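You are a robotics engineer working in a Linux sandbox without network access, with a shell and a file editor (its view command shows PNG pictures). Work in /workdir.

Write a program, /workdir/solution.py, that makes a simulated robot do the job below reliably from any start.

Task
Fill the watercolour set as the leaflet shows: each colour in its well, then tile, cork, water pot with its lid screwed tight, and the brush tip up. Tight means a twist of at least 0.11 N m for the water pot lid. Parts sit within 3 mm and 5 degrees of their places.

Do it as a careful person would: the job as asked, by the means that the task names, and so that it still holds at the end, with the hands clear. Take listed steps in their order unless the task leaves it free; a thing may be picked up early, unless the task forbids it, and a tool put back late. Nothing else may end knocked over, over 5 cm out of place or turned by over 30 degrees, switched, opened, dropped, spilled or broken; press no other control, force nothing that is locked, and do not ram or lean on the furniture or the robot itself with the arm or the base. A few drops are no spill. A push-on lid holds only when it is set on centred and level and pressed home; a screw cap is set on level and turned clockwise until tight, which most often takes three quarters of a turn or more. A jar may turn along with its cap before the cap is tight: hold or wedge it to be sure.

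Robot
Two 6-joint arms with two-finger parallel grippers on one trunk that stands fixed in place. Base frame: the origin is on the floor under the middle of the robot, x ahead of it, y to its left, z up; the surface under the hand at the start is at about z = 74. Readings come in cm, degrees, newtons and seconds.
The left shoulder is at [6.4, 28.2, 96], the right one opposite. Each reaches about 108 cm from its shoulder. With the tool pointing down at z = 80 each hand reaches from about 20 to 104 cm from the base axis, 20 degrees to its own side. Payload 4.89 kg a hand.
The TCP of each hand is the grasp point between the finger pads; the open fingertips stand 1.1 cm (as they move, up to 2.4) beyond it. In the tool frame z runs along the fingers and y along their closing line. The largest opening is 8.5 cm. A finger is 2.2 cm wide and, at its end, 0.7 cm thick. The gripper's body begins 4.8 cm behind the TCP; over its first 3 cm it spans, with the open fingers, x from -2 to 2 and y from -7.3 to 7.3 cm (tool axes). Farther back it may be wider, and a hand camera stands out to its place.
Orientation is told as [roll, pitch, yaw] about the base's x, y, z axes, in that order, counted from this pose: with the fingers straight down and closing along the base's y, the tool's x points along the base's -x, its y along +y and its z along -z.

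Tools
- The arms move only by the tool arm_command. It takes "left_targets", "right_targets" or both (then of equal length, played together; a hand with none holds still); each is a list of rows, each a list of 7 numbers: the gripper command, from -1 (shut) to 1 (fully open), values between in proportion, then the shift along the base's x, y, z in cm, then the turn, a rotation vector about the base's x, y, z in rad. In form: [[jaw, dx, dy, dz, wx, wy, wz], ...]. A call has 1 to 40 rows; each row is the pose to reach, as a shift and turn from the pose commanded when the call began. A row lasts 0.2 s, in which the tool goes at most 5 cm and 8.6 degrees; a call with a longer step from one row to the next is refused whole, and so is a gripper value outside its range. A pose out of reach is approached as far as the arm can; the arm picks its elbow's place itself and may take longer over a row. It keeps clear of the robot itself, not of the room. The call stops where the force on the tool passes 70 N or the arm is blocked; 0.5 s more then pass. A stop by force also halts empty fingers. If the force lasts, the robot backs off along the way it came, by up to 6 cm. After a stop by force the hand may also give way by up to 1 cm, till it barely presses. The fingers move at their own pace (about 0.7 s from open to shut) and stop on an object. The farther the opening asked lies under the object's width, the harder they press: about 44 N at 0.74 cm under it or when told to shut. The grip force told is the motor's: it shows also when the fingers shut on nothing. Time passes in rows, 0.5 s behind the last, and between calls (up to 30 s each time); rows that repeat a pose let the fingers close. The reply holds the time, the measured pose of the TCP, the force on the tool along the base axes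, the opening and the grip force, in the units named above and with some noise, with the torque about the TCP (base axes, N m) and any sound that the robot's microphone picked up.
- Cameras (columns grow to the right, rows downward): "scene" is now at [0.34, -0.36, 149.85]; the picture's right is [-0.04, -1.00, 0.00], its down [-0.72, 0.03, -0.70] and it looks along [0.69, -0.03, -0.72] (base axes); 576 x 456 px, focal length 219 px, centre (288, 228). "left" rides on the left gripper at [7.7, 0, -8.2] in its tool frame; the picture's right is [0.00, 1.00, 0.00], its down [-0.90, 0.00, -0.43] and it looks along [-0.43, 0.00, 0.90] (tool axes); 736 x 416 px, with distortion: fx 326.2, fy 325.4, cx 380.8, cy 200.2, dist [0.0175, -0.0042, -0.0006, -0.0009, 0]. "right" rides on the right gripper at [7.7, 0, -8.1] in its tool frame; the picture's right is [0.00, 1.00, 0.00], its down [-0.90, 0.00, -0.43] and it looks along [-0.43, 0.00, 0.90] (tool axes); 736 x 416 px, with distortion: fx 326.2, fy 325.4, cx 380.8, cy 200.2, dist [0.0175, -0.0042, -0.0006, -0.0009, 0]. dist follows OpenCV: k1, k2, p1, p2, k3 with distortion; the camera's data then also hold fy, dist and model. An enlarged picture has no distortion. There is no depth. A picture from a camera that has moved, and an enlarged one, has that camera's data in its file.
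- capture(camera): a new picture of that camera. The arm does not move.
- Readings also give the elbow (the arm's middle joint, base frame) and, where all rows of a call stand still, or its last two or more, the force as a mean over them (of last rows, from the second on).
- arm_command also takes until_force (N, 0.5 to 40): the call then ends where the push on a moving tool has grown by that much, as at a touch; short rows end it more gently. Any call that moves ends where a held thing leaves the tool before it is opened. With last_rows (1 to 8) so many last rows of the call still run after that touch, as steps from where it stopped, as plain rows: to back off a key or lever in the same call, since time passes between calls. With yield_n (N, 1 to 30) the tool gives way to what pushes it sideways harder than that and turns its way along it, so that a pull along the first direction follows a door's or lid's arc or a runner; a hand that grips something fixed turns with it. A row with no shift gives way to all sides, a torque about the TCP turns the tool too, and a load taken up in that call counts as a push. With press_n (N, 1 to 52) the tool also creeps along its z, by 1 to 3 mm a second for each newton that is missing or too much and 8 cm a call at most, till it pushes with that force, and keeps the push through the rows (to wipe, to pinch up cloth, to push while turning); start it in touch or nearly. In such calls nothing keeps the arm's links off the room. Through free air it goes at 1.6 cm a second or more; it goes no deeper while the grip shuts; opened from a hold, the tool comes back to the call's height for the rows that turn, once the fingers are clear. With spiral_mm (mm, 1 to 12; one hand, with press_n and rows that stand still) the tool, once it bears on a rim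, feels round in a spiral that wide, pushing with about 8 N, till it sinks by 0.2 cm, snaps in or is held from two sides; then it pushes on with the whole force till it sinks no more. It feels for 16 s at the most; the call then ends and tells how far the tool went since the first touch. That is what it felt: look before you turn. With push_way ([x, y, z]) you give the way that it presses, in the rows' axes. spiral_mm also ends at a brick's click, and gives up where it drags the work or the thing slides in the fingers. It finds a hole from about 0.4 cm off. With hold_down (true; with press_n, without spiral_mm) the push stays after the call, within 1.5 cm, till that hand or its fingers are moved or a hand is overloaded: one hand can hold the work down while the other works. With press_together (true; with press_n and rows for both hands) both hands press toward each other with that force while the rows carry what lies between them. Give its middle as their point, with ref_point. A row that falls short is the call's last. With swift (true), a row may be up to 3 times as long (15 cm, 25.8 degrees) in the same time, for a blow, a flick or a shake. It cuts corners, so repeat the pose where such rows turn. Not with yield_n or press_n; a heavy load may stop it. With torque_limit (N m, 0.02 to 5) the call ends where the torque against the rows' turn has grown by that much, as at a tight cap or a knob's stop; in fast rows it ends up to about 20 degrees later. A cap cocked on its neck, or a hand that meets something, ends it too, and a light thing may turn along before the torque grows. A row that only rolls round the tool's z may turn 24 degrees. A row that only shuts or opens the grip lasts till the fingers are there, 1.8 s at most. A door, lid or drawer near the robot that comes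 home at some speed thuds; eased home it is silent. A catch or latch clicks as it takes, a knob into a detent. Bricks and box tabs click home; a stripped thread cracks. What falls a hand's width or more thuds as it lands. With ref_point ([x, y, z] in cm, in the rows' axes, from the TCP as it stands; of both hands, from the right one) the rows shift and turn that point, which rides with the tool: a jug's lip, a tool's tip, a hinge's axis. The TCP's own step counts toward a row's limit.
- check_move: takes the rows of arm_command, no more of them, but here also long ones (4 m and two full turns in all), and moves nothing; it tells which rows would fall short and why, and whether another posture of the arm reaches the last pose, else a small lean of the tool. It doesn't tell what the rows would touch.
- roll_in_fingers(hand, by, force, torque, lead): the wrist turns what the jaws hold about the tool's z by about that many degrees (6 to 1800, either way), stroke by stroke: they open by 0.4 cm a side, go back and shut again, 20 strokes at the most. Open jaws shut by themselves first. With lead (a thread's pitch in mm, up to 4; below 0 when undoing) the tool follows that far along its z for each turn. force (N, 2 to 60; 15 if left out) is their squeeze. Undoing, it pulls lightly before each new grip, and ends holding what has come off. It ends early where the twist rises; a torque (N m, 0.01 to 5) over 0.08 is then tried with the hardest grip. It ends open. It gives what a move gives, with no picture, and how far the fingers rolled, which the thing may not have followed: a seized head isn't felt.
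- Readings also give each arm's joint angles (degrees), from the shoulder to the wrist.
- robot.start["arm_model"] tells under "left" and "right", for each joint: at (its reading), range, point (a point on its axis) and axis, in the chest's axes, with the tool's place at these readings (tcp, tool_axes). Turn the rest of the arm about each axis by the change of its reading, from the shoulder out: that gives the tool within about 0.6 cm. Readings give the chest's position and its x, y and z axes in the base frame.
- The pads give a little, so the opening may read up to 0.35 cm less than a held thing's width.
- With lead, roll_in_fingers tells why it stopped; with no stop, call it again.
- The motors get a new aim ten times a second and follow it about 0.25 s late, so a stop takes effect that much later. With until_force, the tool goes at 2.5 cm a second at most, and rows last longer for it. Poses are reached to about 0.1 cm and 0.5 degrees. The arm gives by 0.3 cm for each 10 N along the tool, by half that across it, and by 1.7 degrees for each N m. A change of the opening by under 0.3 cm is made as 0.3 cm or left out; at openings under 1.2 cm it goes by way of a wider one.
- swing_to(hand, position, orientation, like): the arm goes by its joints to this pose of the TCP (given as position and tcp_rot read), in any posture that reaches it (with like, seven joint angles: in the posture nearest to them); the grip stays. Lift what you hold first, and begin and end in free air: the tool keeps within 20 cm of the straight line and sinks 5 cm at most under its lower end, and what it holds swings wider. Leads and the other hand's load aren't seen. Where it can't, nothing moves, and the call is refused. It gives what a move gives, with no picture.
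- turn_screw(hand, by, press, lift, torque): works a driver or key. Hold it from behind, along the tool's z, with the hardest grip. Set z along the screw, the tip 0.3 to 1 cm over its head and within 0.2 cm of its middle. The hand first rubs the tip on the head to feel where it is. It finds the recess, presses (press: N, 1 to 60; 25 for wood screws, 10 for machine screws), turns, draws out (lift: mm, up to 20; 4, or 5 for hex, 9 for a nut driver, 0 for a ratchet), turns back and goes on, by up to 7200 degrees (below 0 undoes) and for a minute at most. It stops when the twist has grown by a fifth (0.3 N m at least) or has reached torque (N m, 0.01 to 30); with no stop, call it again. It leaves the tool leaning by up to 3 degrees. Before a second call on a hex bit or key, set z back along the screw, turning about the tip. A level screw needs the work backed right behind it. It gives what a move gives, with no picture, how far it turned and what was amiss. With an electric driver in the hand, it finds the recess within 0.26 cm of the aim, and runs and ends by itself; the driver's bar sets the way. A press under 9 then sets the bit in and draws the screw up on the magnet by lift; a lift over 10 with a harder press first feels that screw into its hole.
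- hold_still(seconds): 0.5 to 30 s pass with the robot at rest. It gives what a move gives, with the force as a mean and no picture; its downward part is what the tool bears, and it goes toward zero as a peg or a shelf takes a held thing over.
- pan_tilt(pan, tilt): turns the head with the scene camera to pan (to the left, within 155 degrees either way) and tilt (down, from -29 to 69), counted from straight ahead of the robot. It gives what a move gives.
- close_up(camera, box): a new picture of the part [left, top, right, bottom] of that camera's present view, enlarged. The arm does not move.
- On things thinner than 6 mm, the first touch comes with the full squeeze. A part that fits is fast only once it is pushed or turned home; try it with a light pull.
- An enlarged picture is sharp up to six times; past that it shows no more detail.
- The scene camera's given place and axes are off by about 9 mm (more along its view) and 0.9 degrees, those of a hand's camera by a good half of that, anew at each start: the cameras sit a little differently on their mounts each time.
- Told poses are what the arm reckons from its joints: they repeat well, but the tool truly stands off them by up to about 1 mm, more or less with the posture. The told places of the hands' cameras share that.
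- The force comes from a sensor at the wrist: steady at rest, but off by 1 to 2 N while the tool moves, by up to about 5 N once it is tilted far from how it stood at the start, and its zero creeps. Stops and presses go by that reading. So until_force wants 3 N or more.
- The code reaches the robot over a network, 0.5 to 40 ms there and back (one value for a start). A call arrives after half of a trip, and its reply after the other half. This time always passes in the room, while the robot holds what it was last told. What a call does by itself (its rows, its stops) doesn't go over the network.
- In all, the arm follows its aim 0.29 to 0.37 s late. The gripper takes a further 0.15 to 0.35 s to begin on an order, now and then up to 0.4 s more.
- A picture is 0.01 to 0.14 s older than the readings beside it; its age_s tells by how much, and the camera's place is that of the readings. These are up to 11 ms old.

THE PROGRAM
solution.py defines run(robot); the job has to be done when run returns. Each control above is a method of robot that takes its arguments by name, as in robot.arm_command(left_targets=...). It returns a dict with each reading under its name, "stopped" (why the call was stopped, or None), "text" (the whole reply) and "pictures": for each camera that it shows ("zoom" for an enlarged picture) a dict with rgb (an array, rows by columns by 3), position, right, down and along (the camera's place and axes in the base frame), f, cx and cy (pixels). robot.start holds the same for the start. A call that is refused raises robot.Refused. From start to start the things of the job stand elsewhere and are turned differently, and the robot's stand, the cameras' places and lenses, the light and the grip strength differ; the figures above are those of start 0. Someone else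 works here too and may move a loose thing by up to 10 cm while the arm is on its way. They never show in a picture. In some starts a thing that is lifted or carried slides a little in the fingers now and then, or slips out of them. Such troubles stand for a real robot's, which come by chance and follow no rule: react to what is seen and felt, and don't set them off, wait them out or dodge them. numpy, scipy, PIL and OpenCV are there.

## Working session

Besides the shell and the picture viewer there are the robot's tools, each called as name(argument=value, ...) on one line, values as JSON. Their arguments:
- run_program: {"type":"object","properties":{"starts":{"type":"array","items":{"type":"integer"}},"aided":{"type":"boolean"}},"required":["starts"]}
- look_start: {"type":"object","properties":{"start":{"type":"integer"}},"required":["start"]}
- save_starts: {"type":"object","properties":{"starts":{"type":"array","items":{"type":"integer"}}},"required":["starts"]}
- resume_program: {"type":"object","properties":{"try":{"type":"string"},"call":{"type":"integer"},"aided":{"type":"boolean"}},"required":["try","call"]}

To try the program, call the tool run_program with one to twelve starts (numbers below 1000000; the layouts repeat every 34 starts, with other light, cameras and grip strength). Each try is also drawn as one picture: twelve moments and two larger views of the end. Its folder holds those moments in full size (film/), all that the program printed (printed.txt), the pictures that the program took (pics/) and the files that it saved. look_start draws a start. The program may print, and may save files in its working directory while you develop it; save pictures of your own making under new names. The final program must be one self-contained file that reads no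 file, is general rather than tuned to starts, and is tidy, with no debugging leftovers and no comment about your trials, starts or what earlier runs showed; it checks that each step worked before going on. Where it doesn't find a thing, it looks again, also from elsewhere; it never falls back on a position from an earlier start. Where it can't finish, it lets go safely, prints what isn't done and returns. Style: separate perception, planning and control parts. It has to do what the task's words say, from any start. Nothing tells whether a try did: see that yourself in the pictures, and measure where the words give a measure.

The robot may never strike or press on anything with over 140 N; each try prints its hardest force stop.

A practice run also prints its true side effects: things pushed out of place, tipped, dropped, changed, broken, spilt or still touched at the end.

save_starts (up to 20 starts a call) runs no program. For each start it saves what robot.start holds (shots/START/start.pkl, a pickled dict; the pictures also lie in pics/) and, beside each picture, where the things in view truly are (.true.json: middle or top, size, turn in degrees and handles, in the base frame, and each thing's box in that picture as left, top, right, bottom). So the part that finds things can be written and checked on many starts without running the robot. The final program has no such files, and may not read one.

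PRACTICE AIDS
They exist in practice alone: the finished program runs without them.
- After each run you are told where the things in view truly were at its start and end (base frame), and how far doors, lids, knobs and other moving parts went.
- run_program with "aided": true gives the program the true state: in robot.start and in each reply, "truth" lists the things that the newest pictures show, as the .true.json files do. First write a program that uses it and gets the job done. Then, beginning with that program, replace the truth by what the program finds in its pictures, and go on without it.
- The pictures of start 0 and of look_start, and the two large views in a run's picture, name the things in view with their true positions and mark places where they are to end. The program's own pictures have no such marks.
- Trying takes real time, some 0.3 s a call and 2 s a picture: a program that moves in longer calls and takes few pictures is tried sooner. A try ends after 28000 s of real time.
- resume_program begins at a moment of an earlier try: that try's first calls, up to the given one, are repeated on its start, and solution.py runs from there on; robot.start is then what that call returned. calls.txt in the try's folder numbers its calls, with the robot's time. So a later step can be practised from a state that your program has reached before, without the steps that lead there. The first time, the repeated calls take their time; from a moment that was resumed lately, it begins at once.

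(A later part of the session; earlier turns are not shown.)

```bash
cd /workdir && cat runs/054_start6110/notes.txt | head -120; cat dev/sus.py
```

```text
6: find_set 0.98
6: find_board 0.91 <78.2,-16.8,75.4 h0 z[0.0, 0.0, 1.0]>
35: calibration [0.98 0.91 0.97 0.99 0.96 0.94 0.97 0.97 0.98 0.96 0.97]
35: gains {'scene': array([0.9059799 , 0.96754331, 1.12647679]), 'right': array([0.96737962, 0.98438277, 1.04823761]), 'left': array([0.94599399, 0.96219317, 1.09181284])}
35: holder [74.56 -16.94 77.12] 0.24 board [78.09 -16.94 74.92] 0.21
35: seen [[brown pan(78.74,11.73,75.65 h-18 t1) 0.94 1.21] [pink pan(50.09,-3.55,74.86 h-48 t1) 0.91 0.65] [yellow pan(61.63,-50.09,75.33 h-91 t28) 0.87 1.05] [beige pan(79.78,-59.34,74.76 h-40 t1) 0.85 0.64] [red pan(71.73,-59.42,74.88 h-123 t6) 0.85 0.35] [teal pan(78.60,6.31,75.69 h-38 t2) 0.81 0.51] [grey pan(75.60,-36.87,75.67 h180 t1) 0.81 0.70] [blue pan(66.26,16.65,75.74 h-124 t2) 0.81 0.66] [green pan(55.45,-47.48,74.79 h-52 t1) 0.79 0.36] [purple pan(59.19,-32.62,74.77 h-99 t4) 0.77 0.53] [orange pan(69.06,25.94,74.72 h-123 t2) 0.75 2.03] [black pan(52.07,12.81,74.90 h123 t2) 0.70 1.21] [tile tile(88.16,17.00,75.81 h-140 t1) 0.86 0.00] [cork cork(90.17,3.83,75.95 h-107 t1) 0.90 0.00] [pot pot(88.18,-49.05,76.68 h-86 t0) 0.93 0.00] [lid lid(79.65,-44.02,75.62 h-21 t0) 0.98 0.00] [brush brush(90.56,-17.80,75.90 h1 t91) 0.89 0.00]]
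35: dropped [] explained 0 0
40: inspect pan(71.73,-59.42,74.88 h-123 t6) [0.94 0.96] pan(71.62,-59.53,74.76 h59 t0)
40: colours [[1 red] [54 orange]]
40: transfer red right 3.47 4.40 2.60 <71.6,-59.5,76.9 h-121 z[0.0, 0.01, -1.0]> None [0.00 0.00 0.00]
42: last look [0.94 0.95 0.97] 0.98 [-0.0 -0.1 0.0mm 0.1 0.0 -0.0d]
44: gripped 2.59 2.60 36.20 [0.1 0.1 0.4mm 0.1 -0.3 -0.1d]
47: in hand [0.94] [0.5 -0.0 0.1mm 0.0 0.0 0.2d] [0.00 0.06]
47: holder [0.96] [-0.2 -1.2 -0.1mm 0.1 0.0 -0.0d]
48:   text arm_command stopped in row 18 (right hand): the force on the tool changed by as much as was asked; the commanded pose now lies on the row's line, as far along as the tool got
48: down [0.20 -0.10 0.70] [0.2 -0.0 1.9mm 0.0 0.1 -0.1d]
51: holder [0.96] [-0.0 -0.0 0.0mm 0.1 -0.0 0.0d]
51: seated red 0.90 0.90 [0.4 -0.3 0.1mm 0.0 0.0 0.3d] [0.1 -0.2 0.5mm 0.3 0.6 0.4d]
55: inspect pan(69.06,25.94,74.72 h-123 t2) [0.85 1.00] pan(69.16,25.84,74.78 h58 t1)
55: colours [[5 orange] [36 yellow]]
55: transfer orange right 4.80 4.40 2.60 <69.0,25.6,77.1 h-122 z[0.07, 0.11, -0.99]> None [0.00 0.00 0.00]
57: last look [0.85 0.96 0.94] 0.94 [-0.3 0.1 -0.0mm 0.0 0.2 -0.1d]
59: gripped 2.59 2.60 36.50 [0.1 -0.2 0.4mm 0.2 0.1 0.0d]
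62: in hand [0.87] [0.7 -0.1 0.1mm -0.0 -0.0 -0.3d] [-0.00 0.03]
62: holder [0.94] [0.3 0.2 0.0mm 0.1 0.0 -0.0d]
63:   text arm_command stopped in row 18 (right hand): the force on the tool changed by as much as was asked; the commanded pose now lies on the row's line, as far along as the tool got
63: down [0.20 0.20 0.80] [-0.1 0.1 1.9mm 0.1 -0.0 0.0d]
66: holder [0.96] [-0.1 -0.1 0.0mm 0.0 -0.0 0.0d]
66: seated orange 0.99 0.97 [0.4 0.1 0.0mm -0.0 0.1 -0.2d] [-0.1 0.0 0.5mm -0.5 1.1 -0.2d]
70: inspect pan(61.63,-50.09,75.33 h-91 t28) [1.00 1.00] pan(61.49,-50.12,75.22 h-90 t26)
70: colours [[1 yellow] [62 orange]]
70: transfer yellow right 5.28 5.80 4.00 <60.6,-50.1,77.0 h-180 z[0.44, 0.0, -0.9]> None [0.00 0.00 0.00]
72: last look [0.98 1.00 0.94] 0.96 [0.2 -0.2 -0.1mm -0.2 -0.1 0.2d]
74: gripped 4.00 4.00 36.40 [0.2 -0.1 0.3mm 0.1 0.0 0.0d]
77: in hand [0.79] [0.4 0.1 0.2mm 0.1 -0.2 -0.2d] [-0.01 0.02]
77: holder [0.91] [-0.1 0.1 0.3mm 0.0 -0.1 0.0d]
78:   text arm_command stopped in row 17 (right hand): the force on the tool changed by as much as was asked; the commanded pose now lies on the row's line, as far along as the tool got
78: down [0.90 -0.80 0.40] [0.5 -0.5 1.8mm -0.1 -0.3 0.2d]
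81: holder [0.89] [-0.1 -0.2 -0.2mm 0.0 -0.1 -0.0d]
81: seated yellow 0.99 0.93 [-0.5 0.7 0.1mm -0.0 -0.0 0.3d] [-0.3 0.7 0.7mm 0.6 -0.7 -0.0d]
85: inspect pan(66.26,16.65,75.74 h-124 t2) [0.99 1.00] pan(66.30,16.53,75.64 h56 t0)
85: colours [[3 blue] [36 purple]]
85: transfer blue right 1.46 4.40 2.60 <66.3,16.5,77.8 h-124 z[0.0, -0.0, -1.0]> None [0.00 0.00 0.00]
87: last look [0.62 1.00 0.97] 0.97 [0.2 0.6 0.3mm 0.3 -0.1 -0.0d]
89: gripped 2.59 2.60 35.70 [0.4 0.6 0.7mm -0.1 0.2 0.0d]
92: in hand [0.82] [0.4 -0.1 -0.1mm 0.1 -0.2 -0.3d] [-0.00 0.01]
92: holder [0.82] [-0.4 -0.0 -0.2mm 0.1 0.0 0.1d]
93:   text arm_command stopped in row 18 (right hand): the force on the tool changed by as much as was asked; the commanded pose now lies on the row's line, as far along as the tool got
93: down [-0.10 0.30 0.90] [-0.4 0.0 2.0mm 0.1 0.0 0.1d]
96: holder [0.93] [-0.1 0.3 0.4mm 0.2 -0.1 -0.0d]
96: seated blue 0.91 0.95 [0.2 -0.2 0.1mm 0.0 0.0 0.0d] [0.0 -0.3 0.6mm -0.1 0.0 0.0d]
100: inspect pan(59.19,-32.62,74.77 h-99 t4) [1.00 1.00] pan(59.10,-32.61,74.74 h-98 t0)
100: colours [[1 purple] [39 blue]]
100: transfer purple right 2.44 4.40 2.60 <59.1,-32.6,76.9 h-98 z[0.0, -0.0, -1.0]> None [0.00 0.00 0.00]
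102: last look [1.00 1.00 1.00] 1.00 [0.0 -0.1 -0.0mm 0.1 0.0 0.2d]
104: gripped 2.59 2.60 36.80 [0.3 0.2 0.4mm -0.1 -0.3 -0.1d]
107: in hand [0.74] [0.6 0.0 -0.2mm -0.0 -0.2 0.3d] [-0.01 0.01]
107: holder [0.91] [0.0 -0.2 -0.4mm 0.1 -0.1 0.0d]
108:   text arm_command stopped in row 17 (right hand): the force on the tool changed by as much as was asked; the commanded pose now lies on the row's line, as far along as the tool got
108: down [0.60 -0.30 0.30] [-0.3 -0.2 2.2mm 0.2 0.2 -0.2d]
111: holder [0.89] [0.1 -0.1 -0.0mm 0.0 -0.1 -0.0d]
111: seated purple 0.94 0.89 [-0.1 -0.4 0.0mm -0.0 0.0 0.5d] [-0.0 -0.4 0.8mm -0.3 -0.7 0.5d]
115: inspect pan(50.09,-3.55,74.86 h-48 t1) [0.98 0.99] pan(50.11,-3.58,74.77 h131 t0)
115: colours [[2 pink] [36 red]]
115: transfer pink right 2.58 4.40 2.60 <50.1,-3.6,76.9 h131 z[0.01, 0.0, -1.0]> None [0.00 0.00 0.00]
117: last look [1.00 0.99 0.00] 0.02 [-0.3 -0.5 0.0mm 0.0 -0.0 0.1d]
117: PRINT pink: the part isn't where it was measured; looking again
126: gone pan(50.11,-3.58,74.77 h131 t0)
126: seen [[pink pan(46.07,0.50,74.86 h-48 t1) 0.95 1.25] [black pan(52.20,12.86,74.73 h-57 t2) 0.84 1.15]]
126: dropped [[tile(88.65,-0.12,77.64 h2 t100) 0.57]] explained 5 5
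130: inspect pan(46.07,0.50,74.86 h-48 t1) [0.99 0.98] pan(46.06,0.47,74.78 h-49 t0)
130: colours [[1 pink] [35 red]]
130: transfer pink right 2.67 4.40 2.60 <46.1,0.5,76.9 h131 z[-0.0, -0.0, -1.0]> None [0.00 0.00 0.00]
132: last look [1.00 0.98 0.86] 0.97 [0.3 0.3 -0.2mm 0.0 -0.1 0.1d]
134: gripped 2.59 2.60 36.40 [0.1 0.2 0.3mm 0.1 0.1 0.0d]
137: in hand [0.68] [0.3 -0.0 -0.1mm -0.0 -0.3 0.0d] [-0.00 0.01]
137: holder [0.94] [0.3 -0.0 -0.1mm 0.1 -0.1 -0.0d]
138:   text arm_command stopped in row 18 (right hand): the force on the tool changed by as much as was asked; the commanded pose now lies on the row's line, as far along as the tool got
138: down [0.00 -0.50 0.70] [-0.1 -0.2 2.7mm -0.2 -0.0 -0.1d]
141: holder [0.88] [-0.2 0.1 0.1mm 0.0 -0.1 -0.0d]
141: seated pink 0.93 0.92 [0.5 -0.3 0.1mm -0.0 0.0 0.4d] [0.5 -0.5 0.7mm -0.5 -0.8 0.4d]
145: inspect pan(78.74,11.73,75.65 h-18 t1) [0.99 0.94] pan(78.81,11.58,75.68 h161 t1)
145: colours [[1 brown] [35 red]]
145: transfer brown left 5.57 3.70 2.60 <78.8,11.6,77.8 h161 z[-0.0, -0.01, -1.0]> None [0.00 0.00 0.00]
148: last look [1.00] 1.00 [0.4 1.6 0.4mm 0.1 -0.0 -0.0d]
150: gripped 2.59 2.60 36.10 [0.2 -0.3 0.1mm 0.4 -0.0 0.1d]
153: in hand [0.75] [0.4 0.8 0.2mm 0.0 -0.0 0.0d] [0.00 0.06]
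153: holder [0.89] [0.9 1.7 0.4mm 0.2 -0.1 -0.0d]
154:   text arm_command stopped in row 18 (left hand): the force on the tool changed by as much as was asked; the commanded pose now lies on the row's line, as far along as the tool got
154: down [-0.30 0.20 0.70] [-0.3 -0.1 2.5mm -0.1 -0.2 -0.1d]
157: holder [0.94] [-0.2 0.2 -0.0mm 0.1 -0.0 -0.0d]
157: seated brown 0.82 0.82 [0.6 -0.1 0.1mm 0.0 0.1 0.1d] [0.5 -0.1 1.1mm 0.3 -0.8 0.1d]
162: inspect pan(55.45,-47.48,74.79 h-52 t1) [0.98 1.00] pan(55.31,-47.53,74.75 h-53 t0)
162: colours [[1 green] [57 black]]
162: transfer green right 1.77 4.40 2.60 <55.3,-47.5,76.9 h127 z[0.0, -0.0, -1.0]> None [0.00 0.00 0.00]
164: last look [0.98 0.97 0.98] 0.96 [0.2 0.0 0.0mm 0.1 0.1 0.0d]
166: gripped 2.59 2.60 35.90 [0.3 -0.1 0.4mm -0.1 0.2 0.3d]
169: in hand [0.87] [0.4 -0.0 0.1mm 0.1 -0.0 -0.6d] [-0.00 0.01]
169: holder [0.93] [-0.5 -1.5 -0.0mm -0.1 -0.1 0.0d]
170:   text arm_command stopped in row 18 (right hand): the force on the tool changed by as much as was asked; the commanded pose now lies on the row's line, as far along as the tool got
170: down [0.20 -0.30 0.50] [0.4 -0.2 1.5mm -0.2 -0.1 0.0d]
173: holder [0.92] [0.2 -0.1 -0.3mm 0.0 0.0 0.0d]
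173: seated green 0.91 0.92 [0.3 0.1 0.1mm -0.0 -0.0 -0.1d] [0.5 0.1 0.8mm -0.1 -1.3 -0.1d]
177: inspect pan(78.60,6.31,75.69 h-38 t2) [0.99 0.99] pan(78.63,6.19,75.68 h-37 t0)
177: colours [[1 teal] [63 beige]]
177: transfer teal right 2.76 4.40 2.60 <78.6,6.2,77.8 h143 z[0.0, 0.0, -1.0]> None [0.00 0.00 0.00]
179: last look [0.99 0.99 0.99] 0.99 [-0.0 0.1 -0.1mm -0.1 -0.1 0.1d]
181: gripped 2.62 2.60 36.50 [-0.3 -0.6 0.3mm 0.0 -0.1 -0.1d]
184: in hand [0.91] [0.5 -0.0 0.0mm 0.1 -0.0 -0.6d] [-0.01 0.01]
184: holder [0.88] [-0.2 0.1 0.1mm -0.0 -0.1 -0.1d]
185:   text arm_command stopped in row 18 (right hand): the force on the tool changed by as much as was asked; the commanded pose now lies on the row's line, as far along as the tool got
185: down [0.40 -0.60 -0.50] [0.5 -0.2 1.8mm 0.0 -0.2 0.1d]
188: holder [0.88] [0.3 -0.2 0.0mm 0.1 -0.2 0.0d]
188: seated teal 0.91 0.91 [0.7 0.0 0.1mm -0.0 0.1 -0.3d] [0.8 -0.0 0.8mm -0.1 -0.9 -0.3d]
192: inspect pan(52.20,12.86,74.73 h-57 t2) [0.98 0.99] pan(52.16,12.87,74.70 h-56 t0)
192: colours [[2 black] [24 brown]]
192: transfer black right 2.34 4.40 2.60 <52.2,12.8,76.9 h-56 z[-0.0, 0.01, -1.0]> None [0.00 0.00 0.00]
194: last look [0.98 0.99 0.99] 0.99 [0.1 -0.2 0.3mm 0.1 0.0 -0.1d]
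196: gripped 2.62 2.60 29.30 [-0.1 -0.5 0.4mm 0.1 -0.2 0.1d]
199: in hand [0.77] [2.3 0.1 -0.1mm -0.1 0.4 0.3d] [-0.01 0.01]
"""suspicious notes of runs"""
import sys,re,glob
for run in sys.argv[1:]:
  for f in sorted(glob.glob(f'/workdir/runs/{run}*/notes.txt')):
    print('==',f.split('/')[-2])
    for l in open(f):
        l=l.rstrip(); k=l.split()[1] if len(l.split())>1 else ''
        nums=lambda s:[float(x) for x in re.findall(r'-?\d+\.\d+',s)]
        show=False
        if k=='holder' and 'board' not in l:
            n=nums(l); show=n[0]<0.7 or max(map(abs,n[1:4]))>2.0
        elif k=='in':
            n=nums(l); show=len(n)<7 or n[0]<0.65 or max(map(abs,n[1:4]))>2.2
        elif k=='inspect':
            m=re.search(r'\) \[(.*?)\]',l); n=nums(m.group(1)); show=len(n)<2 or min(n)<0.55
        elif k=='last':
            n=nums(l.split('] ')[1]); show=n[0]<0.65 or max(map(abs,n[1:4]))>1.5
        elif k=='seated':
            n=nums(l); show=max(n[:2])<0.72
        elif k=='pot':
            n=nums(l); show=n[0]<0.6
        elif k=='colours':
            n=[int(x) for x in re.findall(r'\[(\d+) ',l)]; show=(n[1]-n[0]<6 or n[0]>12) and n!=[10,10]
        elif k in('spiral','PRINT','REFUSED','refind','gone','held','Traceback'): show=True
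        if show: print(re.sub(r'; the commanded.*','',l)[:150])
```

```bash
cd /workdir && python3 dev/sus.py 054 | sed -n '/6110/,/6012/p' | head -60; sed -n 120,220p runs/054_start6110/notes.txt | cut -c1-190
```

```text
== 054_start6110
117: last look [1.00 0.99 0.00] 0.02 [-0.3 -0.5 0.0mm 0.0 -0.0 0.1d]
117: PRINT pink: the part isn't where it was measured; looking again
126: gone pan(50.11,-3.58,74.77 h131 t0)
148: last look [1.00] 1.00 [0.4 1.6 0.4mm 0.1 -0.0 -0.0d]
199: in hand [0.77] [2.3 0.1 -0.1mm -0.1 0.4 0.3d] [-0.01 0.01]
238: colours [[8 beige] [8 black]]
245: holder [0.96] [1.6 2.2 -0.1mm 0.3 -0.1 -0.1d]
249: spiral {'spiral_mm': 3.0} [-0.60 7.40 4.70] [6.3 8.5 2.5mm 0.2 0.3 -1.1d]
252: holder [0.95] [2.6 7.4 -0.0mm 0.3 -0.2 -1.7d]
256: colours [[8 beige] [8 black]]
272: colours [[8 beige] [8 black]]
289: colours [[8 beige] [8 black]]
298: spiral {} [-0.30 -0.80 7.30] [0.6 -0.1 3.9mm -0.4 -0.0 0.3d]
318: held twist [0.17 0.18 0.19]
326: colours [[8 beige] [8 black]]
345: PRINT The set is filled.
199: in hand [0.77] [2.3 0.1 -0.1mm -0.1 0.4 0.3d] [-0.01 0.01]
199: holder [0.92] [-0.9 0.0 0.2mm 0.1 -0.1 0.1d]
200:   text arm_command stopped in row 18 (right hand): the force on the tool changed by as much as was asked; the commanded pose now lies on the row's line, as far along as the tool got
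200: down [0.60 -0.80 0.30] [-0.4 -0.0 2.0mm -0.1 -0.0 -0.3d]
203: holder [0.93] [0.1 0.1 -0.1mm 0.1 -0.1 -0.0d]
203: seated black 0.88 0.89 [-0.1 -0.2 0.0mm 0.0 0.0 0.2d] [-0.4 -0.4 0.3mm -0.5 0.5 0.2d]
207: inspect pan(75.60,-36.87,75.67 h180 t1) [1.00 0.96] pan(75.51,-37.03,75.65 h179 t0)
207: colours [[1 grey] [18 black]]
207: transfer grey right 1.08 4.40 2.60 <75.5,-37.0,77.8 h179 z[-0.0, -0.0, -1.0]> None [0.00 0.00 0.00]
209: last look [0.98 0.96 0.95] 0.96 [0.3 0.0 0.1mm 0.1 -0.0 -0.0d]
211: gripped 2.59 2.60 30.10 [0.5 -0.0 -0.5mm 0.1 -0.2 -0.1d]
214: in hand [0.74] [0.2 -0.0 -0.1mm -0.0 -0.2 0.0d] [-0.01 0.01]
214: holder [0.88] [0.1 0.1 -0.1mm 0.1 -0.1 -0.0d]
215:   text arm_command stopped in row 17 (right hand): the force on the tool changed by as much as was asked; the commanded pose now lies on the row's line, as far along as the tool got
215: down [-0.10 -0.30 0.90] [-0.2 0.2 3.0mm -0.0 0.1 -0.1d]
218: holder [0.87] [-0.1 -0.2 -0.1mm 0.1 -0.1 0.0d]
218: seated grey 0.97 0.94 [0.1 0.2 0.1mm 0.0 0.0 0.3d] [-0.5 0.7 1.0mm 2.1 0.7 0.4d]
222: inspect pan(79.78,-59.34,74.76 h-40 t1) [0.98 1.00] pan(79.61,-59.46,74.77 h140 t0)
222: colours [[0 beige] [44 orange]]
222: transfer beige right 3.91 4.40 2.60 <79.6,-59.5,77.3 h140 z[0.01, -0.0, -1.0]> None [0.00 0.00 0.00]
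224: last look [0.99 0.99 0.99] 0.99 [0.1 0.1 0.0mm -0.1 0.1 0.0d]
226: gripped 2.59 2.60 36.30 [0.2 0.5 -0.0mm 0.1 0.0 0.2d]
229: in hand [0.83] [0.4 -0.0 0.0mm 0.0 -0.2 -0.2d] [-0.01 0.01]
229: holder [0.87] [0.1 0.2 0.2mm 0.1 0.0 0.0d]
230:   text arm_command stopped in row 20 (right hand): the force on the tool changed by as much as was asked; the commanded pose now lies on the row's line, as far along as the tool got
230: down [1.00 -0.50 -1.00] [0.2 -0.0 0.3mm -0.1 -0.4 -0.0d]
233: holder [0.88] [0.2 -0.1 -0.1mm 0.0 -0.1 -0.0d]
233: seated beige 0.98 0.90 [0.7 -0.1 0.1mm -0.0 0.0 0.3d] [0.5 -0.3 0.9mm -1.2 -0.3 0.2d]
238: inspect tile(88.16,17.00,75.81 h-140 t1) [0.97 1.00] tile(88.32,17.09,75.86 h-140 t0)
238: colours [[8 beige] [8 black]]
238: transfer tile left 3.13 6.80 5.00 <88.3,17.1,77.6 h130 z[0.01, 0.0, -1.0]> None [0.00 0.00 0.00]
240: last look [0.97 0.89 0.99] 0.99 [0.4 -0.0 -0.6mm 0.3 0.2 0.0d]
242: gripped 4.99 5.00 30.50 [-0.2 -0.2 0.4mm 0.1 -0.1 0.2d]
245: in hand [0.94] [-0.4 0.1 0.1mm 0.1 0.1 -0.2d] [0.08 0.03]
245: holder [0.96] [1.6 2.2 -0.1mm 0.3 -0.1 -0.1d]
247: in hand [0.96] [-0.0 -0.0 0.0mm 0.1 -0.0 -0.0d] [0.09 0.02]
247: holder [0.94] [-0.2 -0.2 -0.1mm 0.3 -0.1 -0.0d]
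248:   text arm_command stopped in row 15 (left hand): the force on the tool changed by as much as was asked; the commanded pose now lies on the row's line, as far along as the tool got
248: down [0.90 -0.20 -1.90] [0.5 0.2 3.9mm 0.0 0.2 -0.1d]
249:   text arm_command the left tool went since the first touch: [0.58, 0.8, 0.0]
249: spiral {'spiral_mm': 3.0} [-0.60 7.40 4.70] [6.3 8.5 2.5mm 0.2 0.3 -1.1d]
252: holder [0.95] [2.6 7.4 -0.0mm 0.3 -0.2 -1.7d]
252: seated tile 0.99 0.99 [0.2 -0.2 0.4mm -0.1 -0.0 0.5d] [0.2 0.2 1.2mm 0.3 0.1 0.5d]
256: inspect cork(90.17,3.83,75.95 h-107 t1) [0.81 0.94] cork(90.18,3.85,76.05 h73 t1)
256: colours [[8 beige] [8 black]]
256: transfer cork left 5.13 6.80 5.00 <89.9,3.9,78.1 h163 z[0.15, -0.03, -0.99]> None [0.00 0.00 0.00]
258: last look [0.80 0.95 0.85] 0.83 [0.7 -0.4 0.0mm -0.0 0.1 -0.2d]
260: gripped 4.99 5.00 36.30 [0.1 -0.1 0.6mm 0.0 -0.1 0.2d]
263: in hand [0.88] [0.6 -0.1 0.1mm 0.2 0.2 -0.3d] [0.10 0.01]
263: holder [0.86] [-0.4 0.0 0.4mm 0.4 -0.2 0.0d]
264:   text arm_command stopped in row 16 (left hand): the force on the tool changed by as much as was asked; the commanded pose now lies on the row's line, as far along as the tool got
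264: down [0.20 -3.00 -1.30] [0.5 -0.9 2.2mm -0.1 -0.1 -0.1d]
267: holder [0.94] [0.3 0.2 -0.5mm 0.4 -0.1 0.0d]
267: seated cork 1.00 1.00 [-0.3 -0.1 -0.1mm 0.1 0.0 -0.1d] [-0.4 -0.1 -0.2mm 0.4 0.6 -0.5d]
272: inspect pot(88.18,-49.05,76.68 h-86 t0) [0.93 0.91] pot(88.31,-49.32,76.46 h-176 t0)
272: colours [[8 beige] [8 black]]
272: transfer pot right 0.73 6.40 4.60 <88.3,-49.3,78.2 h-176 z[0.0, 0.0, -1.0]> None [0.00 0.00 0.00]
274: last look [0.93 0.92 0.91] 0.91 [-0.0 -0.2 -0.1mm -0.1 0.1 -0.1d]
276: gripped 4.61 4.60 36.20 [-0.0 0.1 -0.3mm -0.0 0.2 0.2d]
279: in hand [0.82] [0.4 0.0 -0.2mm 0.0 0.2 -0.1d] [-0.01 0.01]
279: holder [0.91] [-1.4 -2.0 0.3mm 0.0 -0.0 0.1d]
281: in hand [0.82] [0.1 -0.0 -0.0mm 0.0 0.0 0.0d] [-0.01 0.01]
281: holder [0.88] [0.1 -0.1 0.1mm 0.0 0.0 -0.0d]
282:   text arm_command stopped in row 19 (right hand): the force on the tool changed by as much as was asked; the commanded pose now lies on the row's line, as far along as the tool got
282: down [0.40 -0.40 -0.70] [-0.1 -0.2 0.4mm -0.0 -0.2 -0.1d]
285: holder [0.87] [-0.0 0.1 -0.2mm -0.0 0.0 -0.0d]
285: seated pot 0.92 0.92 [0.4 -0.5 0.2mm -0.0 0.1 0.2d] [0.1 -0.5 0.4mm -0.0 0.5 0.2d]
289: inspect lid(79.65,-44.02,75.62 h-21 t0) [0.91 0.99] lid(79.50,-44.12,75.60 h95 t1)
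289: colours [[8 beige] [8 black]]
289: transfer lid right 0.96 6.08 4.28 <79.5,-44.2,77.4 h171 z[-0.02, 0.02, -1.0]> None [0.00 0.00 0.00]
291: last look [0.92 0.99 0.97] 0.97 [0.2 -0.1 -0.1mm -0.0 0.1 0.0d]
293: gripped 4.29 4.28 36.40 [0.0 0.2 -0.6mm -0.0 0.2 -0.0d]
296: in hand [0.69] [0.0 -0.0 -0.3mm -0.1 -0.2 0.0d] [-0.01 0.01]
296: holder [0.95] [-0.2 -0.1 0.5mm 0.1 -0.2 0.0d]
296: pot [0.85] [0.2 -0.2 0.0mm -0.0 -0.0 -0.0d]
297:   text arm_command stopped in row 14 (right hand): the force on the tool changed by as much as was asked; the commanded pose now lies on the row's line, as far along as the tool got
297: down [0.30 -0.80 -0.30] [0.2 -0.9 10.2mm -0.1 -0.2 0.3d]
298: spiral {} [-0.30 -0.80 7.30] [0.6 -0.1 3.9mm -0.4 -0.0 0.3d]
302: stroke <69.0,-22.8,82.4 h-25 z[-0.0, 0.0, -1.0]> [1.00 -0.10 0.20] 0.00 0.67
303: stroke <69.1,-22.8,82.3 h-140 z[0.0, 0.0, -1.0]> [-3.30 -0.30 4.00] -0.01 0.56
304: stroke <69.1,-22.8,82.2 h105 z[0.0, 0.01, -1.0]> [0.80 4.10 3.70] 0.01 0.48
305: stroke <69.1,-22.8,82.1 h47 z[0.0, -0.0, -1.0]> [0.50 2.40 3.10] 0.01 0.40
310: stroke <69.1,-22.7,82.4 h-25 z[0.0, 0.0, -1.0]> [-0.20 -0.40 0.00] 0.00 0.66
311: stroke <69.1,-22.7,82.3 h-140 z[0.0, -0.0, -1.0]> [-1.00 -0.70 3.40] 0.03 0.57
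312: stroke <69.1,-22.6,82.2 h105 z[-0.0, -0.0, -1.0]> [-1.10 -1.10 4.80] 0.06 0.48
313:   text arm_command stopped in row 6 (right hand): the torque grew by the amount asked; the commanded pose is now the measured one
314: twist 0.17 [-4.00 -1.80 14.00] <69.1,-22.6,82.2 h90 z[-0.0, -0.0, -1.0]> 0.46
315: twist 0.17 [-3.80 -1.40 12.20] <69.1,-22.6,82.2 h89 z[-0.0, -0.0, -1.0]> 0.46
316: twist 0.17 [-3.00 -1.00 10.10] <69.1,-22.6,82.2 h89 z[-0.0, -0.0, -1.0]> 0.46
317: twist 0.18 [-3.60 -1.20 12.10] <69.1,-22.6,82.2 h88 z[-0.0, -0.0, -1.0]> 0.46
318: twist 0.19 [-2.70 -1.20 10.50] <69.1,-22.6,82.2 h87 z[-0.0, -0.01, -1.0]> 0.46
318: held twist [0.17 0.18 0.19]
322: lid height 0.91 0.98 0.00
326: inspect brush(90.56,-17.80,75.90 h1 t91) [0.86 0.92] brush(89.80,-17.84,76.52 h0 t90)
326: colours [[8 beige] [8 black]]
326: transfer brush right 10.17 3.07 1.27 <89.8,-16.4,77.8 h-90 z[-0.0, 0.57, -0.82]> None [0.00 0.00 0.00]
328: last look [0.83 0.89 0.90] 0.91 [0.5 0.1 -0.2mm -0.1 0.0 -0.2d]
330: gripped 1.28 1.27 31.60 [0.5 -0.2 1.1mm 0.1 -0.2 0.0d]
333: in hand [0.86] [0.9 0.1 -0.0mm -0.1 -0.1 -0.1d] [-0.01 0.01]
333: holder [0.87] [0.4 -0.1 0.5mm 0.0 -0.1 -0.1d]
334:   text arm_command stopped in row 28 (right hand): the force on the tool changed by as much as was asked; the commanded pose now lies on the row's line, as far along as the tool got
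```

```bash
cd /workdir && python3 dev/ends.py 054; python3 dev/lidh.py 054; wc -l src/*
```

```text
    43 src/a_head.py
   116 src/b_geometry.py
   250 src/c_shapes.py
   233 src/d1_fit.py
   362 src/d2_detect.py
   205 src/d3_world.py
    89 src/e_kin.py
   459 src/f_plan.py
   156 src/g_rig.py
   618 src/h_job.py
  2531 totalTraceback (most recent call last):
  File "/workdir/dev/ends.py", line 15, in <module>
    v=View(whole,'scene',np.eye(4))
TypeError: View.__init__() missing 2 required positional arguments: 'gains' and 'screens'
Traceback (most recent call last):
  File "/workdir/dev/lidh.py", line 15, in <module>
    v=View(whole,'scene',np.eye(4))
TypeError: View.__init__() missing 2 required positional arguments: 'gains' and 'screens'
```

```bash
cd /workdir && cat dev/ends.py dev/lidh.py; sed -n 1,116p src/b_geometry.py
```

```text
"stitches the last overview of each try of a run, cropped to the holder; also the last hand picture"
import sys,glob,json,cv2,numpy as np
sys.path.insert(0,'/workdir/dev')
from lib2 import *
ims=[];hands=[]
for d in sorted(glob.glob(f'/workdir/runs/{sys.argv[1]}_*')):
    fs=sorted(glob.glob(d+'/pics/*.png'),key=lambda f:int(f.split('/')[-1].split('_')[0]))
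    i=max(k for k,f in enumerate(fs) if f.endswith('_scene.png'))
    def load(f):
        j=json.load(open(f[:-4]+'.json')); j['rgb']=cv2.imread(f)[...,::-1].copy(); return j
    s=load(fs[i]); parts=[load(f) for f in fs[i+1:]]
    k=parts[0]['f']/s['f']
    whole=dict(s,f=s['f']*k,cx=s['cx']*k,cy=s['cy']*k,rgb=np.zeros((int(456*k),int(576*k),3),np.uint8))
    for p in parts: paste(p,whole)
    v=View(whole,'scene',np.eye(4))
    fit=holder_as_told(v,np.array([70,-15,HOLDER_TOP]),(15,12),[-2,0,2,178,180,182]) if 0 else None
    im=whole['rgb'].astype(int); sat=((im.max(2)-im.min(2))>70)&((im[...,2]>im[...,0]+20)|(im[...,1]>im[...,0]+20))
    c=v.project(np.array([70,-15,78.])); m=np.zeros_like(sat); m[int(c[1])-150:int(c[1])+170,int(c[0])-300:int(c[0])+300]=1
    ys,xs=np.nonzero(sat&m); c=((np.percentile(xs,3)+np.percentile(xs,97))/2,np.median(ys)-15)
    crop=cv2.getRectSubPix(whole['rgb'],(500,340),(float(c[0]),float(c[1])))
    cv2.putText(crop,d.split('start')[-1],(40,20),0,.7,(0,255,0),2); ims.append(crop)
    h=load(fs[i-1])['rgb']; cv2.putText(h,d.split('start')[-1],(40,25),0,.9,(0,255,0),2); hands.append(h)
mont(hands,3,600,340); import shutil; shutil.copy('/workdir/pics/m.png','/workdir/pics/hands.png')
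mont(ims,3,600,408)
"lid height over the pot's shoulder, from the last overview, relative to the filled holder in the same picture"
import sys,glob,json,cv2,numpy as np
sys.path.insert(0,'/workdir/dev')
from lib2 import *
for run in sys.argv[1:]:
  out=[]
  for d in sorted(glob.glob(f'/workdir/runs/{run}_*')):
    fs=sorted(glob.glob(d+'/pics/*.png'),key=lambda f:int(f.split('/')[-1].split('_')[0]))
    i=max(k for k,f in enumerate(fs) if f.endswith('_scene.png'))
    def load(f):
        j=json.load(open(f[:-4]+'.json')); j['rgb']=cv2.imread(f)[...,::-1].copy(); return j
    s=load(fs[i]); parts=[load(f) for f in fs[i+1:]]; k=parts[0]['f']/s['f']
    whole=dict(s,f=s['f']*k,cx=s['cx']*k,cy=s['cy']*k,rgb=np.zeros((int(456*k),int(576*k),3),np.uint8))
    for p in parts: paste(p,whole)
    v=View(whole,'scene',np.eye(4))
    w=Workplace(np.eye(4),np.eye(4)); slab=HOLDER.bearing([(SHAPES[n],w.seat(n)) for n in STEPS if n not in('lid','brush')])
    h=max((fit_pose(slab,find_slab(v,slab,np.array([70,-15,HOLDER_TOP+dz]),(16,14),[-3,0,3,177,180,183]).pose,[v],.15,leeway(2,3)) for dz in(0,2,-2)),key=lambda f:f.support)
    seat=h.pose@w.seat('lid')
    pot=fit_pose(POT,h.pose@w.seat('pot'),[v],.15,leeway(.1,.1,spin=1,rise=.005),[b.moved(seat).grown(.15) for b in LID.boxes]).pose
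    seat=pose_of(carry(pot,Z*POT.size[2]),seat[:3,:3])
    f=fit_pose(LID,seat,[v],.3,leeway(.005,.1,rise=1.0))
    out.append(f"{d.split('start')[-1]}:{10*(f.pose-seat)[2,3]:+.1f}mm({f.support:.2f})")
  print(run,*out)

# --------------------------------------------------------------------------------------
# Geometry. Poses are 4 x 4 matrices; lengths are in cm.
# --------------------------------------------------------------------------------------

X, Y, Z = np.eye(3)
TOOL_DOWN = np.diag([-1.0, 1.0, -1.0])


def unit(vector):
    vector = np.asarray(vector, float)
    return vector / np.maximum(np.linalg.norm(vector, axis=-1, keepdims=True), 1e-12)


def turn(axis, degrees):
    return Rotation.from_rotvec(unit(axis) * np.radians(degrees)).as_matrix()


def rotvec(rotation):
    return Rotation.from_matrix(rotation).as_rotvec()


def pose_of(position=(0, 0, 0), rotation=None):
    pose = np.eye(4)
    pose[:3, 3] = position
    if rotation is not None:
        pose[:3, :3] = rotation
    return pose


def inverse(pose):
    back = pose[:3, :3].T
    return pose_of(-back @ pose[:3, 3], back)


def carry(pose, points):
    """Points of the pose's frame, expressed in the frame around it."""
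    return np.asarray(points, float) @ pose[:3, :3].T + pose[:3, 3]


def shifted(pose, shift):
    return pose_of(pose[:3, 3] + shift, pose[:3, :3])


def nudged(pose, step):
    """The pose after a shift (step[:3]) and a turn about its own origin (step[3:])."""
    return pose_of(pose[:3, 3] + step[:3], Rotation.from_rotvec(step[3:]).as_matrix() @ pose[:3, :3])


def step_between(start, end):
    """The step that nudges the pose `start` into the pose `end`."""
    return np.r_[end[:3, 3] - start[:3, 3], rotvec(end[:3, :3] @ start[:3, :3].T)]


def gap_between(start, end):
    """Distance (cm) and angle (degrees) between two poses."""
    step = step_between(start, end)
    return np.linalg.norm(step[:3]), np.degrees(np.linalg.norm(step[3:]))


def angle_between(first, second):
    return np.degrees(np.arccos(np.clip(unit(first) @ unit(second), -1, 1)))


def align(source, target):
    """The smallest rotation that takes one direction into another."""
    axis = np.cross(source, target)
    if np.linalg.norm(axis) < 1e-9:
        axis = np.cross(source, X if abs(unit(source)[0]) < 0.9 else Y)
    return turn(axis, angle_between(source, target))


def heading(pose):
    return np.degrees(np.arctan2(pose[1, 0], pose[0, 0]))


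def levelled(pose, height=None):
    return pose_of(np.r_[pose[:2, 3], height or pose[2, 3]], turn(Z, heading(pose)))


class Box:
    """A solid block: its pose and its half sizes."""

    def __init__(self, pose, half):
        self.pose, self.half = pose, np.asarray(half, float)

    @classmethod
    def between(cls, low, high):
        low, high = np.minimum(low, high), np.maximum(low, high)
        return cls(pose_of((low + high) / 2), (high - low) / 2)

    def moved(self, pose):
        return Box(pose @ self.pose, self.half)

    def grown(self, margin):
        return Box(self.pose, self.half + margin)

    def local(self, points):
        return (points - self.pose[:3, 3]) @ self.pose[:3, :3]

    def corners(self):
        return carry(self.pose, np.array(list(itertools.product((-1, 1), repeat=3))) * self.half)

    def distance(self, points):
        """Signed distance of points from the surface."""
        excess = np.abs(self.local(points)) - self.half
        return np.linalg.norm(np.maximum(excess, 0), axis=-1) + np.minimum(excess.max(axis=-1), 0)

    def hides(self, eye, points):
        """Which of the points lie behind the block as seen from the eye."""
        start = self.local(eye)
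        way = self.local(points) - start
        way[np.abs(way) < 1e-9] = 1e-9
        first, second = (-self.half - start) / way, (self.half - start) / way
        enter, leave = np.minimum(first, second).max(axis=1), np.maximum(first, second).min(axis=1)
        return (enter < leave) & (enter < 0.999) & (leave > 0)
```

```bash
cd /workdir && cat src/a_head.py src/d1_fit.py
```

```text
"""Fills the watercolour set as its leaflet shows.

Perception fits edge models of the parts to pictures: the head camera finds them, the hand cameras
measure them. Planning picks an arm and a grip for each part, with a stop on the table where a part has to be
turned over or handed to the other arm. Control carries the part to its well, lines it up by sight, lowers it
by touch and checks that it sits.
"""

import functools
import itertools

import cv2
import numpy as np
from scipy.optimize import least_squares, linear_sum_assignment
from scipy.spatial.transform import Rotation

# --------------------------------------------------------------------------------------
# The job. The holder's frame has x toward its back row and y to the left; lengths are in cm.
# --------------------------------------------------------------------------------------

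PAN_ROWS = {6.4: ("yellow", "orange", "red", "pink", "purple", "blue"),
            0.8: ("teal", "green", "brown", "beige", "grey", "black")}
PLACES = {colour: (x, 11.0 - 4.4 * column) for x, row in PAN_ROWS.items() for column, colour in enumerate(row)}
PLACES.update(tile=(-5.6, 8.2), cork=(-5.6, -0.2), pot=(-5.6, -6.6), brush=(-5.6, -12.2))
STEPS = ("red", "orange", "yellow", "blue", "purple", "pink", "brown", "green", "teal", "black", "grey", "beige",
         "tile", "cork", "pot", "lid", "brush")

# Each paint as it shows beside the white of its pan.
PAINTS = {"yellow": (0.96, 0.80, 0.17), "orange": (0.92, 0.50, 0.20), "red": (0.71, 0.18, 0.20),
          "pink": (0.93, 0.51, 0.71), "purple": (0.40, 0.26, 0.61), "blue": (0.20, 0.33, 0.74),
          "teal": (0.17, 0.58, 0.62), "green": (0.28, 0.58, 0.22), "brown": (0.47, 0.29, 0.21),
          "beige": (0.86, 0.74, 0.56), "grey": (0.53, 0.54, 0.60), "black": (0.19, 0.19, 0.20)}
# The holder's wood as it shows in a picture that has no colour cast.
WOOD = (0.77, 0.65, 0.475)

TABLE_HEIGHT = 74.0
BOARD_SIZE = (31.0, 80.0, 0.9)
HOLDER_SIZE = (19.0, 29.0, 2.2)
HOLDER_TOP = TABLE_HEIGHT + BOARD_SIZE[2] + HOLDER_SIZE[2]
WELL_DEPTH = 0.7
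HOLE_DEPTH = 1.7
LID_TWIST = 0.11
ATTEMPTS = 16

# --------------------------------------------------------------------------------------
# Perception: pictures, and fitting a shape's pose to the edges in them
# --------------------------------------------------------------------------------------

class View:
    """A picture with its camera.

    `mount` corrects the camera's told pose and `gains` its colours; `screens` hide what is behind them.
    """

    def __init__(self, picture, camera, mount, gains, screens):
        self.camera, self.gains, self.screens = camera, gains, list(screens)
        self.focal, self.centre = picture["f"], np.array([picture["cx"], picture["cy"]], float)
        image = np.ascontiguousarray(picture["rgb"])
        if "dist" in picture:
            told, square = (np.array([[self.focal, 0, self.centre[0]], [0, fy, self.centre[1]], [0, 0, 1]])
                            for fy in (picture["fy"], self.focal))
            image = cv2.undistort(image, told, np.array(picture["dist"], float), None, square)
        self.centre -= 0.5
        self.image = image.astype(np.float32) / 255
        self.size = np.array(image.shape[1::-1])
        self.told = told_pose(picture)
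        self.pose = self.told @ mount
        self.blurs = {}

    @property
    def eye(self):
        return self.pose[:3, 3]

    def local(self, points):
        return (np.asarray(points, float) - self.eye) @ self.pose[:3, :3]

    def project(self, points):
        local = self.local(points)
        return self.focal * local[..., :2] / np.maximum(local[..., 2:], 1e-3) + self.centre

    def rays(self, pixels):
        flat = (np.asarray(pixels, float) - self.centre) / self.focal
        return unit(np.concatenate([flat, np.ones_like(flat[..., :1])], axis=-1) @ self.pose[:3, :3].T)

    def at_height(self, pixels, height):
        rays = self.rays(pixels)
        return self.eye + rays * (height - self.eye[2]) / np.minimum(rays[..., 2:], -1e-3)

    def scale(self, point):
        """Pixels per cm at a point."""
        return self.focal / max(self.local(point)[2], 1e-3)

    def inside(self, points, margin=3):
        pixels = self.project(points)
        return np.all((pixels >= margin) & (pixels <= self.size - 1 - margin), axis=-1)

    def blurred(self, sigma):
        if sigma not in self.blurs:
            self.blurs[sigma] = cv2.GaussianBlur(self.image, (0, 0), sigma)
        return self.blurs[sigma]

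    def sample(self, pixels, sigma=0.6):
        flat = np.asarray(pixels, np.float32).reshape(len(pixels), -1, 2)
        values = cv2.remap(self.blurred(sigma), flat, None, cv2.INTER_LINEAR, borderMode=cv2.BORDER_REPLICATE)
        return values.reshape(np.shape(pixels)[:-1] + (3,))

    def balanced(self, colours):
        """Colours of this picture with the camera's cast taken out; what is overexposed stays white."""
        return np.minimum(colours * self.gains, self.gains.min())

    def edges_of(self, shape, pose, screens=()):
        """The edges of a shape at a pose that this picture can show."""
        edges = shape.edges(carry(inverse(pose), self.eye)).moved(pose)
        return edges.only(self.inside(edges.points)).past(self.eye, self.screens + list(screens))


def told_pose(picture):
    axes = np.column_stack([picture["right"], picture["down"], picture["along"]])
    return pose_of(picture["position"], Rotation.from_matrix(axes).as_matrix())


def paste(part, whole):
    """Copies a picture into a wider one that is taken from the same place."""
    scale, size = whole["f"] / part["f"], whole["rgb"].shape[1::-1]
    shift = [whole[key] - 0.5 - scale * (part[key] - 0.5) for key in ("cx", "cy")]
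    matrix = np.column_stack([scale * np.eye(2), shift])
    warped = cv2.warpAffine(part["rgb"], matrix, size, flags=cv2.INTER_CUBIC, borderMode=cv2.BORDER_REPLICATE)
    covered = cv2.warpAffine(np.ones(part["rgb"].shape[:2], np.uint8), matrix, size, flags=cv2.INTER_NEAREST) > 0
    whole["rgb"][covered] = warped[covered]


class Matches:
    """For each edge point, the likeliest edge of the picture within `reach` pixels across it."""

    def __init__(self, view, edges, reach):
        self.view, self.points = view, edges.points
        pixels = view.project(edges.points)
        along = view.project(edges.points + 0.1 * edges.tangents) - pixels
        self.normals = unit(along[:, ::-1] * (1, -1))
        polarity = np.sign(((view.project(edges.points + 0.1 * edges.bright) - pixels) * self.normals).sum(axis=1))
        stride = 1 if reach < 8 else 2 if reach < 20 else 4
        count = int(np.ceil(reach / stride)) + 2
        offsets = np.arange(-count, count + 1) * stride
        taps = np.linspace(-1, 1, 5)[:, None] * along[:, None, None]
        grid = pixels[:, None, None] + offsets[:, None, None] * self.normals[:, None, None] + taps
        profile = view.sample(grid, 0.6 * stride).mean(axis=2)
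        slope = profile[:, 2:] - profile[:, :-2]
        strength = np.linalg.norm(slope, axis=2)
        strength *= slope.sum(axis=2) * polarity[:, None] > -0.4 * strength
        before, peak, after = strength[:, :-2], strength[:, 1:-1], strength[:, 2:]
        contrast = peak / (0.15 + profile[:, 2:-2].mean(axis=2))
        summit = 0.5 * (after - before) / np.maximum(2 * peak - before - after, 1e-9)
        offsets = offsets[2:-2] + stride * np.clip(summit, -1, 1)
        merit = contrast / (contrast + 0.12) * np.exp(-(offsets / reach) ** 2) * (peak >= before) * (peak > after)
        best = np.arange(len(pixels)), merit.argmax(axis=1)
        self.offsets = offsets[best]
        self.weights = np.clip((contrast[best] - 0.02) / 0.08, 0, 1) * (merit[best] > 0)
        self.targets = (pixels * self.normals).sum(axis=1) + self.offsets

    def linearised(self, points, origin):
        """Pixel errors of the (moved) points, and how they change with a step of the pose."""
        view = self.view
        local = view.local(points)
        errors = self.targets - (view.project(points) * self.normals).sum(axis=1)
        slant = -(self.normals * local[:, :2]).sum(axis=1) / local[:, 2]
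        gradient = (np.column_stack([self.normals, slant]) * view.focal / local[:, 2:]) @ view.pose[:3, :3].T
        return errors, np.hstack([gradient, np.cross(points - origin, gradient)])


class Fit:
    """A fitted pose, the share of the shape's edges that the pictures bear out, and how sure the pose is."""

    def __init__(self, pose, supports=(), information=None):
        self.pose, self.supports, self.information = pose, list(supports), information
        self.support = float(np.mean(supports)) if self.supports else 0.0


def leeway(shift, tilt, spin=None, rise=None):
    """Information matrix of a prior belief in a pose, from its spreads (cm, degrees)."""
    spreads = np.r_[shift, shift, rise or shift, np.radians([tilt, tilt, spin or tilt])]
    return np.diag(spreads ** -2.0)


def fit_pose(shape, guess, views, reach=0.5, prior=leeway(2.0, 30.0), screens=()):
    """Refines a pose that is within about `reach` cm, so that the shape's edges lie on those in the views."""
    pose, information = guess, prior
    for stage in (1.0, 0.7, 0.45, 0.25, 0.12, 0.0):
        matches = []
        for view in views:
            edges = view.edges_of(shape, pose, screens)
            if len(edges.points) >= 8:
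                pixels = max(2.0, stage * reach * view.scale(edges.points.mean(axis=0)))
                matches.append((Matches(view, edges, pixels), pixels))
        if not matches:
            return Fit(guess)
        back = inverse(pose)
        for tolerance in (0.7, 0.4, 0.3):
            information, pull = prior.copy(), prior @ step_between(pose, guess)
            for match, pixels in matches:
                errors, jacobian = match.linearised(carry(pose @ back, match.points), pose[:3, 3])
                weights = match.weights / (1 + (errors / (tolerance * pixels)) ** 2) ** 2 / (0.5 * pixels) ** 2
                information += jacobian.T @ (jacobian * weights[:, None])
                pull += jacobian.T @ (weights * errors)
            pose = nudged(pose, np.linalg.solve(information, pull))
    found = [edge_support(view, shape, pose, screens) for view in views]
    return Fit(pose, [share for share, count in found if count >= 8], information)


def fit_in_hand(shape, tool, in_hand, pads, sway, view, screens):
    """The pose of a held part. It is taken to sit as before, unless it has plainly slid or pitched between the pads.

    Along the closing line its place is known to about `sway` cm. The thin brush may also come to lean toward one pad.
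    """
    pivot = tool @ pose_of(pads)
    leans, play = ((0, 2.5, -2.5), 1.0) if shape is BRUSH else ((0,), 0.5)

    def fitted(x, z, pitch, lean, reach, spreads):
        rotation = turn(Y, pitch) @ turn(np.cross(Y, in_hand[:3, 2]), lean)
        guess = pivot @ pose_of((x, 0, z), rotation) @ inverse(pivot) @ tool @ in_hand
        change = np.kron(np.eye(2), tool[:3, :3].T)
        change[:3, 3:] = tool[:3, :3].T @ np.cross(np.eye(3), (pivot - guess)[:3, 3]).T
        change /= np.r_[spreads[0], sway, spreads[1], np.radians([spreads[3], spreads[2], spreads[3]])][:, None]
        return fit_pose(shape, guess, [view], reach, change.T @ change, screens)

    steady = fitted(0, 0, 0, 0, 0.13, (0.1, 0.03, 0.4, 0.5))
    if steady.support > 0.85:
        return steady
    slides = [(0, 0)] + [turn(Z, angle + 120 * length)[:2, 0] * length
                         for length in (0.25, 0.5) for angle in range(0, 360, 60)]
    others = [(0.0, fitted(x, z, 0, lean, 0.2, (0.25, 0.25, 4.0, play))) for x, z in slides for lean in leans]
    if max(steady.support, *(fit.support for _, fit in others)) < 0.62:
        others += [(0.1, fitted(x, z, pitch, 0, 0.35, (0.4, 0.4, 8.0, play)))
                   for x, z, pitch in itertools.product((0, -0.7, 0.7), (0, 0.7), (0, -12, 12, -25, 25))]
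    outline = view.edges_of(shape, steady.pose, screens).points

    def merit(option):
        penalty, fit = option
        motion = nearest_likeness(shape, fit.pose, steady.pose) @ inverse(steady.pose)
        pixels = np.abs(view.project(carry(motion, outline)) - view.project(outline)).max(initial=0)
        return fit.support - penalty - (0.12 if pixels > 4 else 0.25)

    best = max(others, key=merit)
    return best[1] if merit(best) > steady.support else steady


def follow_slab(slab, pose, view, screens):
    """The pose of a slab that stands where it stood, or has been pushed by some millimetres."""
    prior = leeway(0.3, 0.15, spin=1.0, rise=0.05)
    best = fit_pose(slab, pose, [view], 0.3, prior, screens)
    if best.support < 0.75:
        pushes = [turn(Z, angle + 75 * length) @ X * length for length in (0.35, 0.75) for angle in range(0, 360, 60)]
        pushed = max((fit_pose(slab, shifted(pose, push), [view], 0.3, prior, screens) for push in pushes),
                     key=lambda fit: fit.support)
        if pushed.support > best.support + 0.05:
            best = fit_pose(slab, pushed.pose, [view], 0.2, prior, screens)
    return best


def fit_on_pot(view, pot):
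    """The fit of the lid on the axis of a pot that stands near a pose, and its height over the pot's shoulder."""
    lid = LID.body.moved(shifted(pot, (POT.size[2] + 0.2) * Z)).grown(0.25 * Z)
    pot = fit_pose(POT, pot, [view], 0.15, leeway(0.1, 0.1, spin=1.0, rise=0.005), [lid]).pose
    seat = shifted(levelled(pot), POT.size[2] * Z)
    fits = [fit_pose(LID, shifted(seat, rise * Z), [view], 0.3, leeway(0.005, 0.1, rise=1.0)) for rise in (0, 0.4, 0.8)]
    best = max(fits, key=lambda fit: fit.support)
    return best, (best.pose - seat)[2, 3]


def edge_support(view, shape, pose, screens=()):
    """The share of a shape's edge points that lie on an edge of the picture, and their number."""
    edges = view.edges_of(shape, pose, screens)
    if len(edges.points) == 0:
        return 0.0, 0
    tolerance = max(1.0, 0.04 * view.scale(edges.points.mean(axis=0)))
    match = Matches(view, edges, 1.5 * tolerance)
    return float(np.mean(match.weights * (np.abs(match.offsets) < tolerance))), len(edges.points)
```

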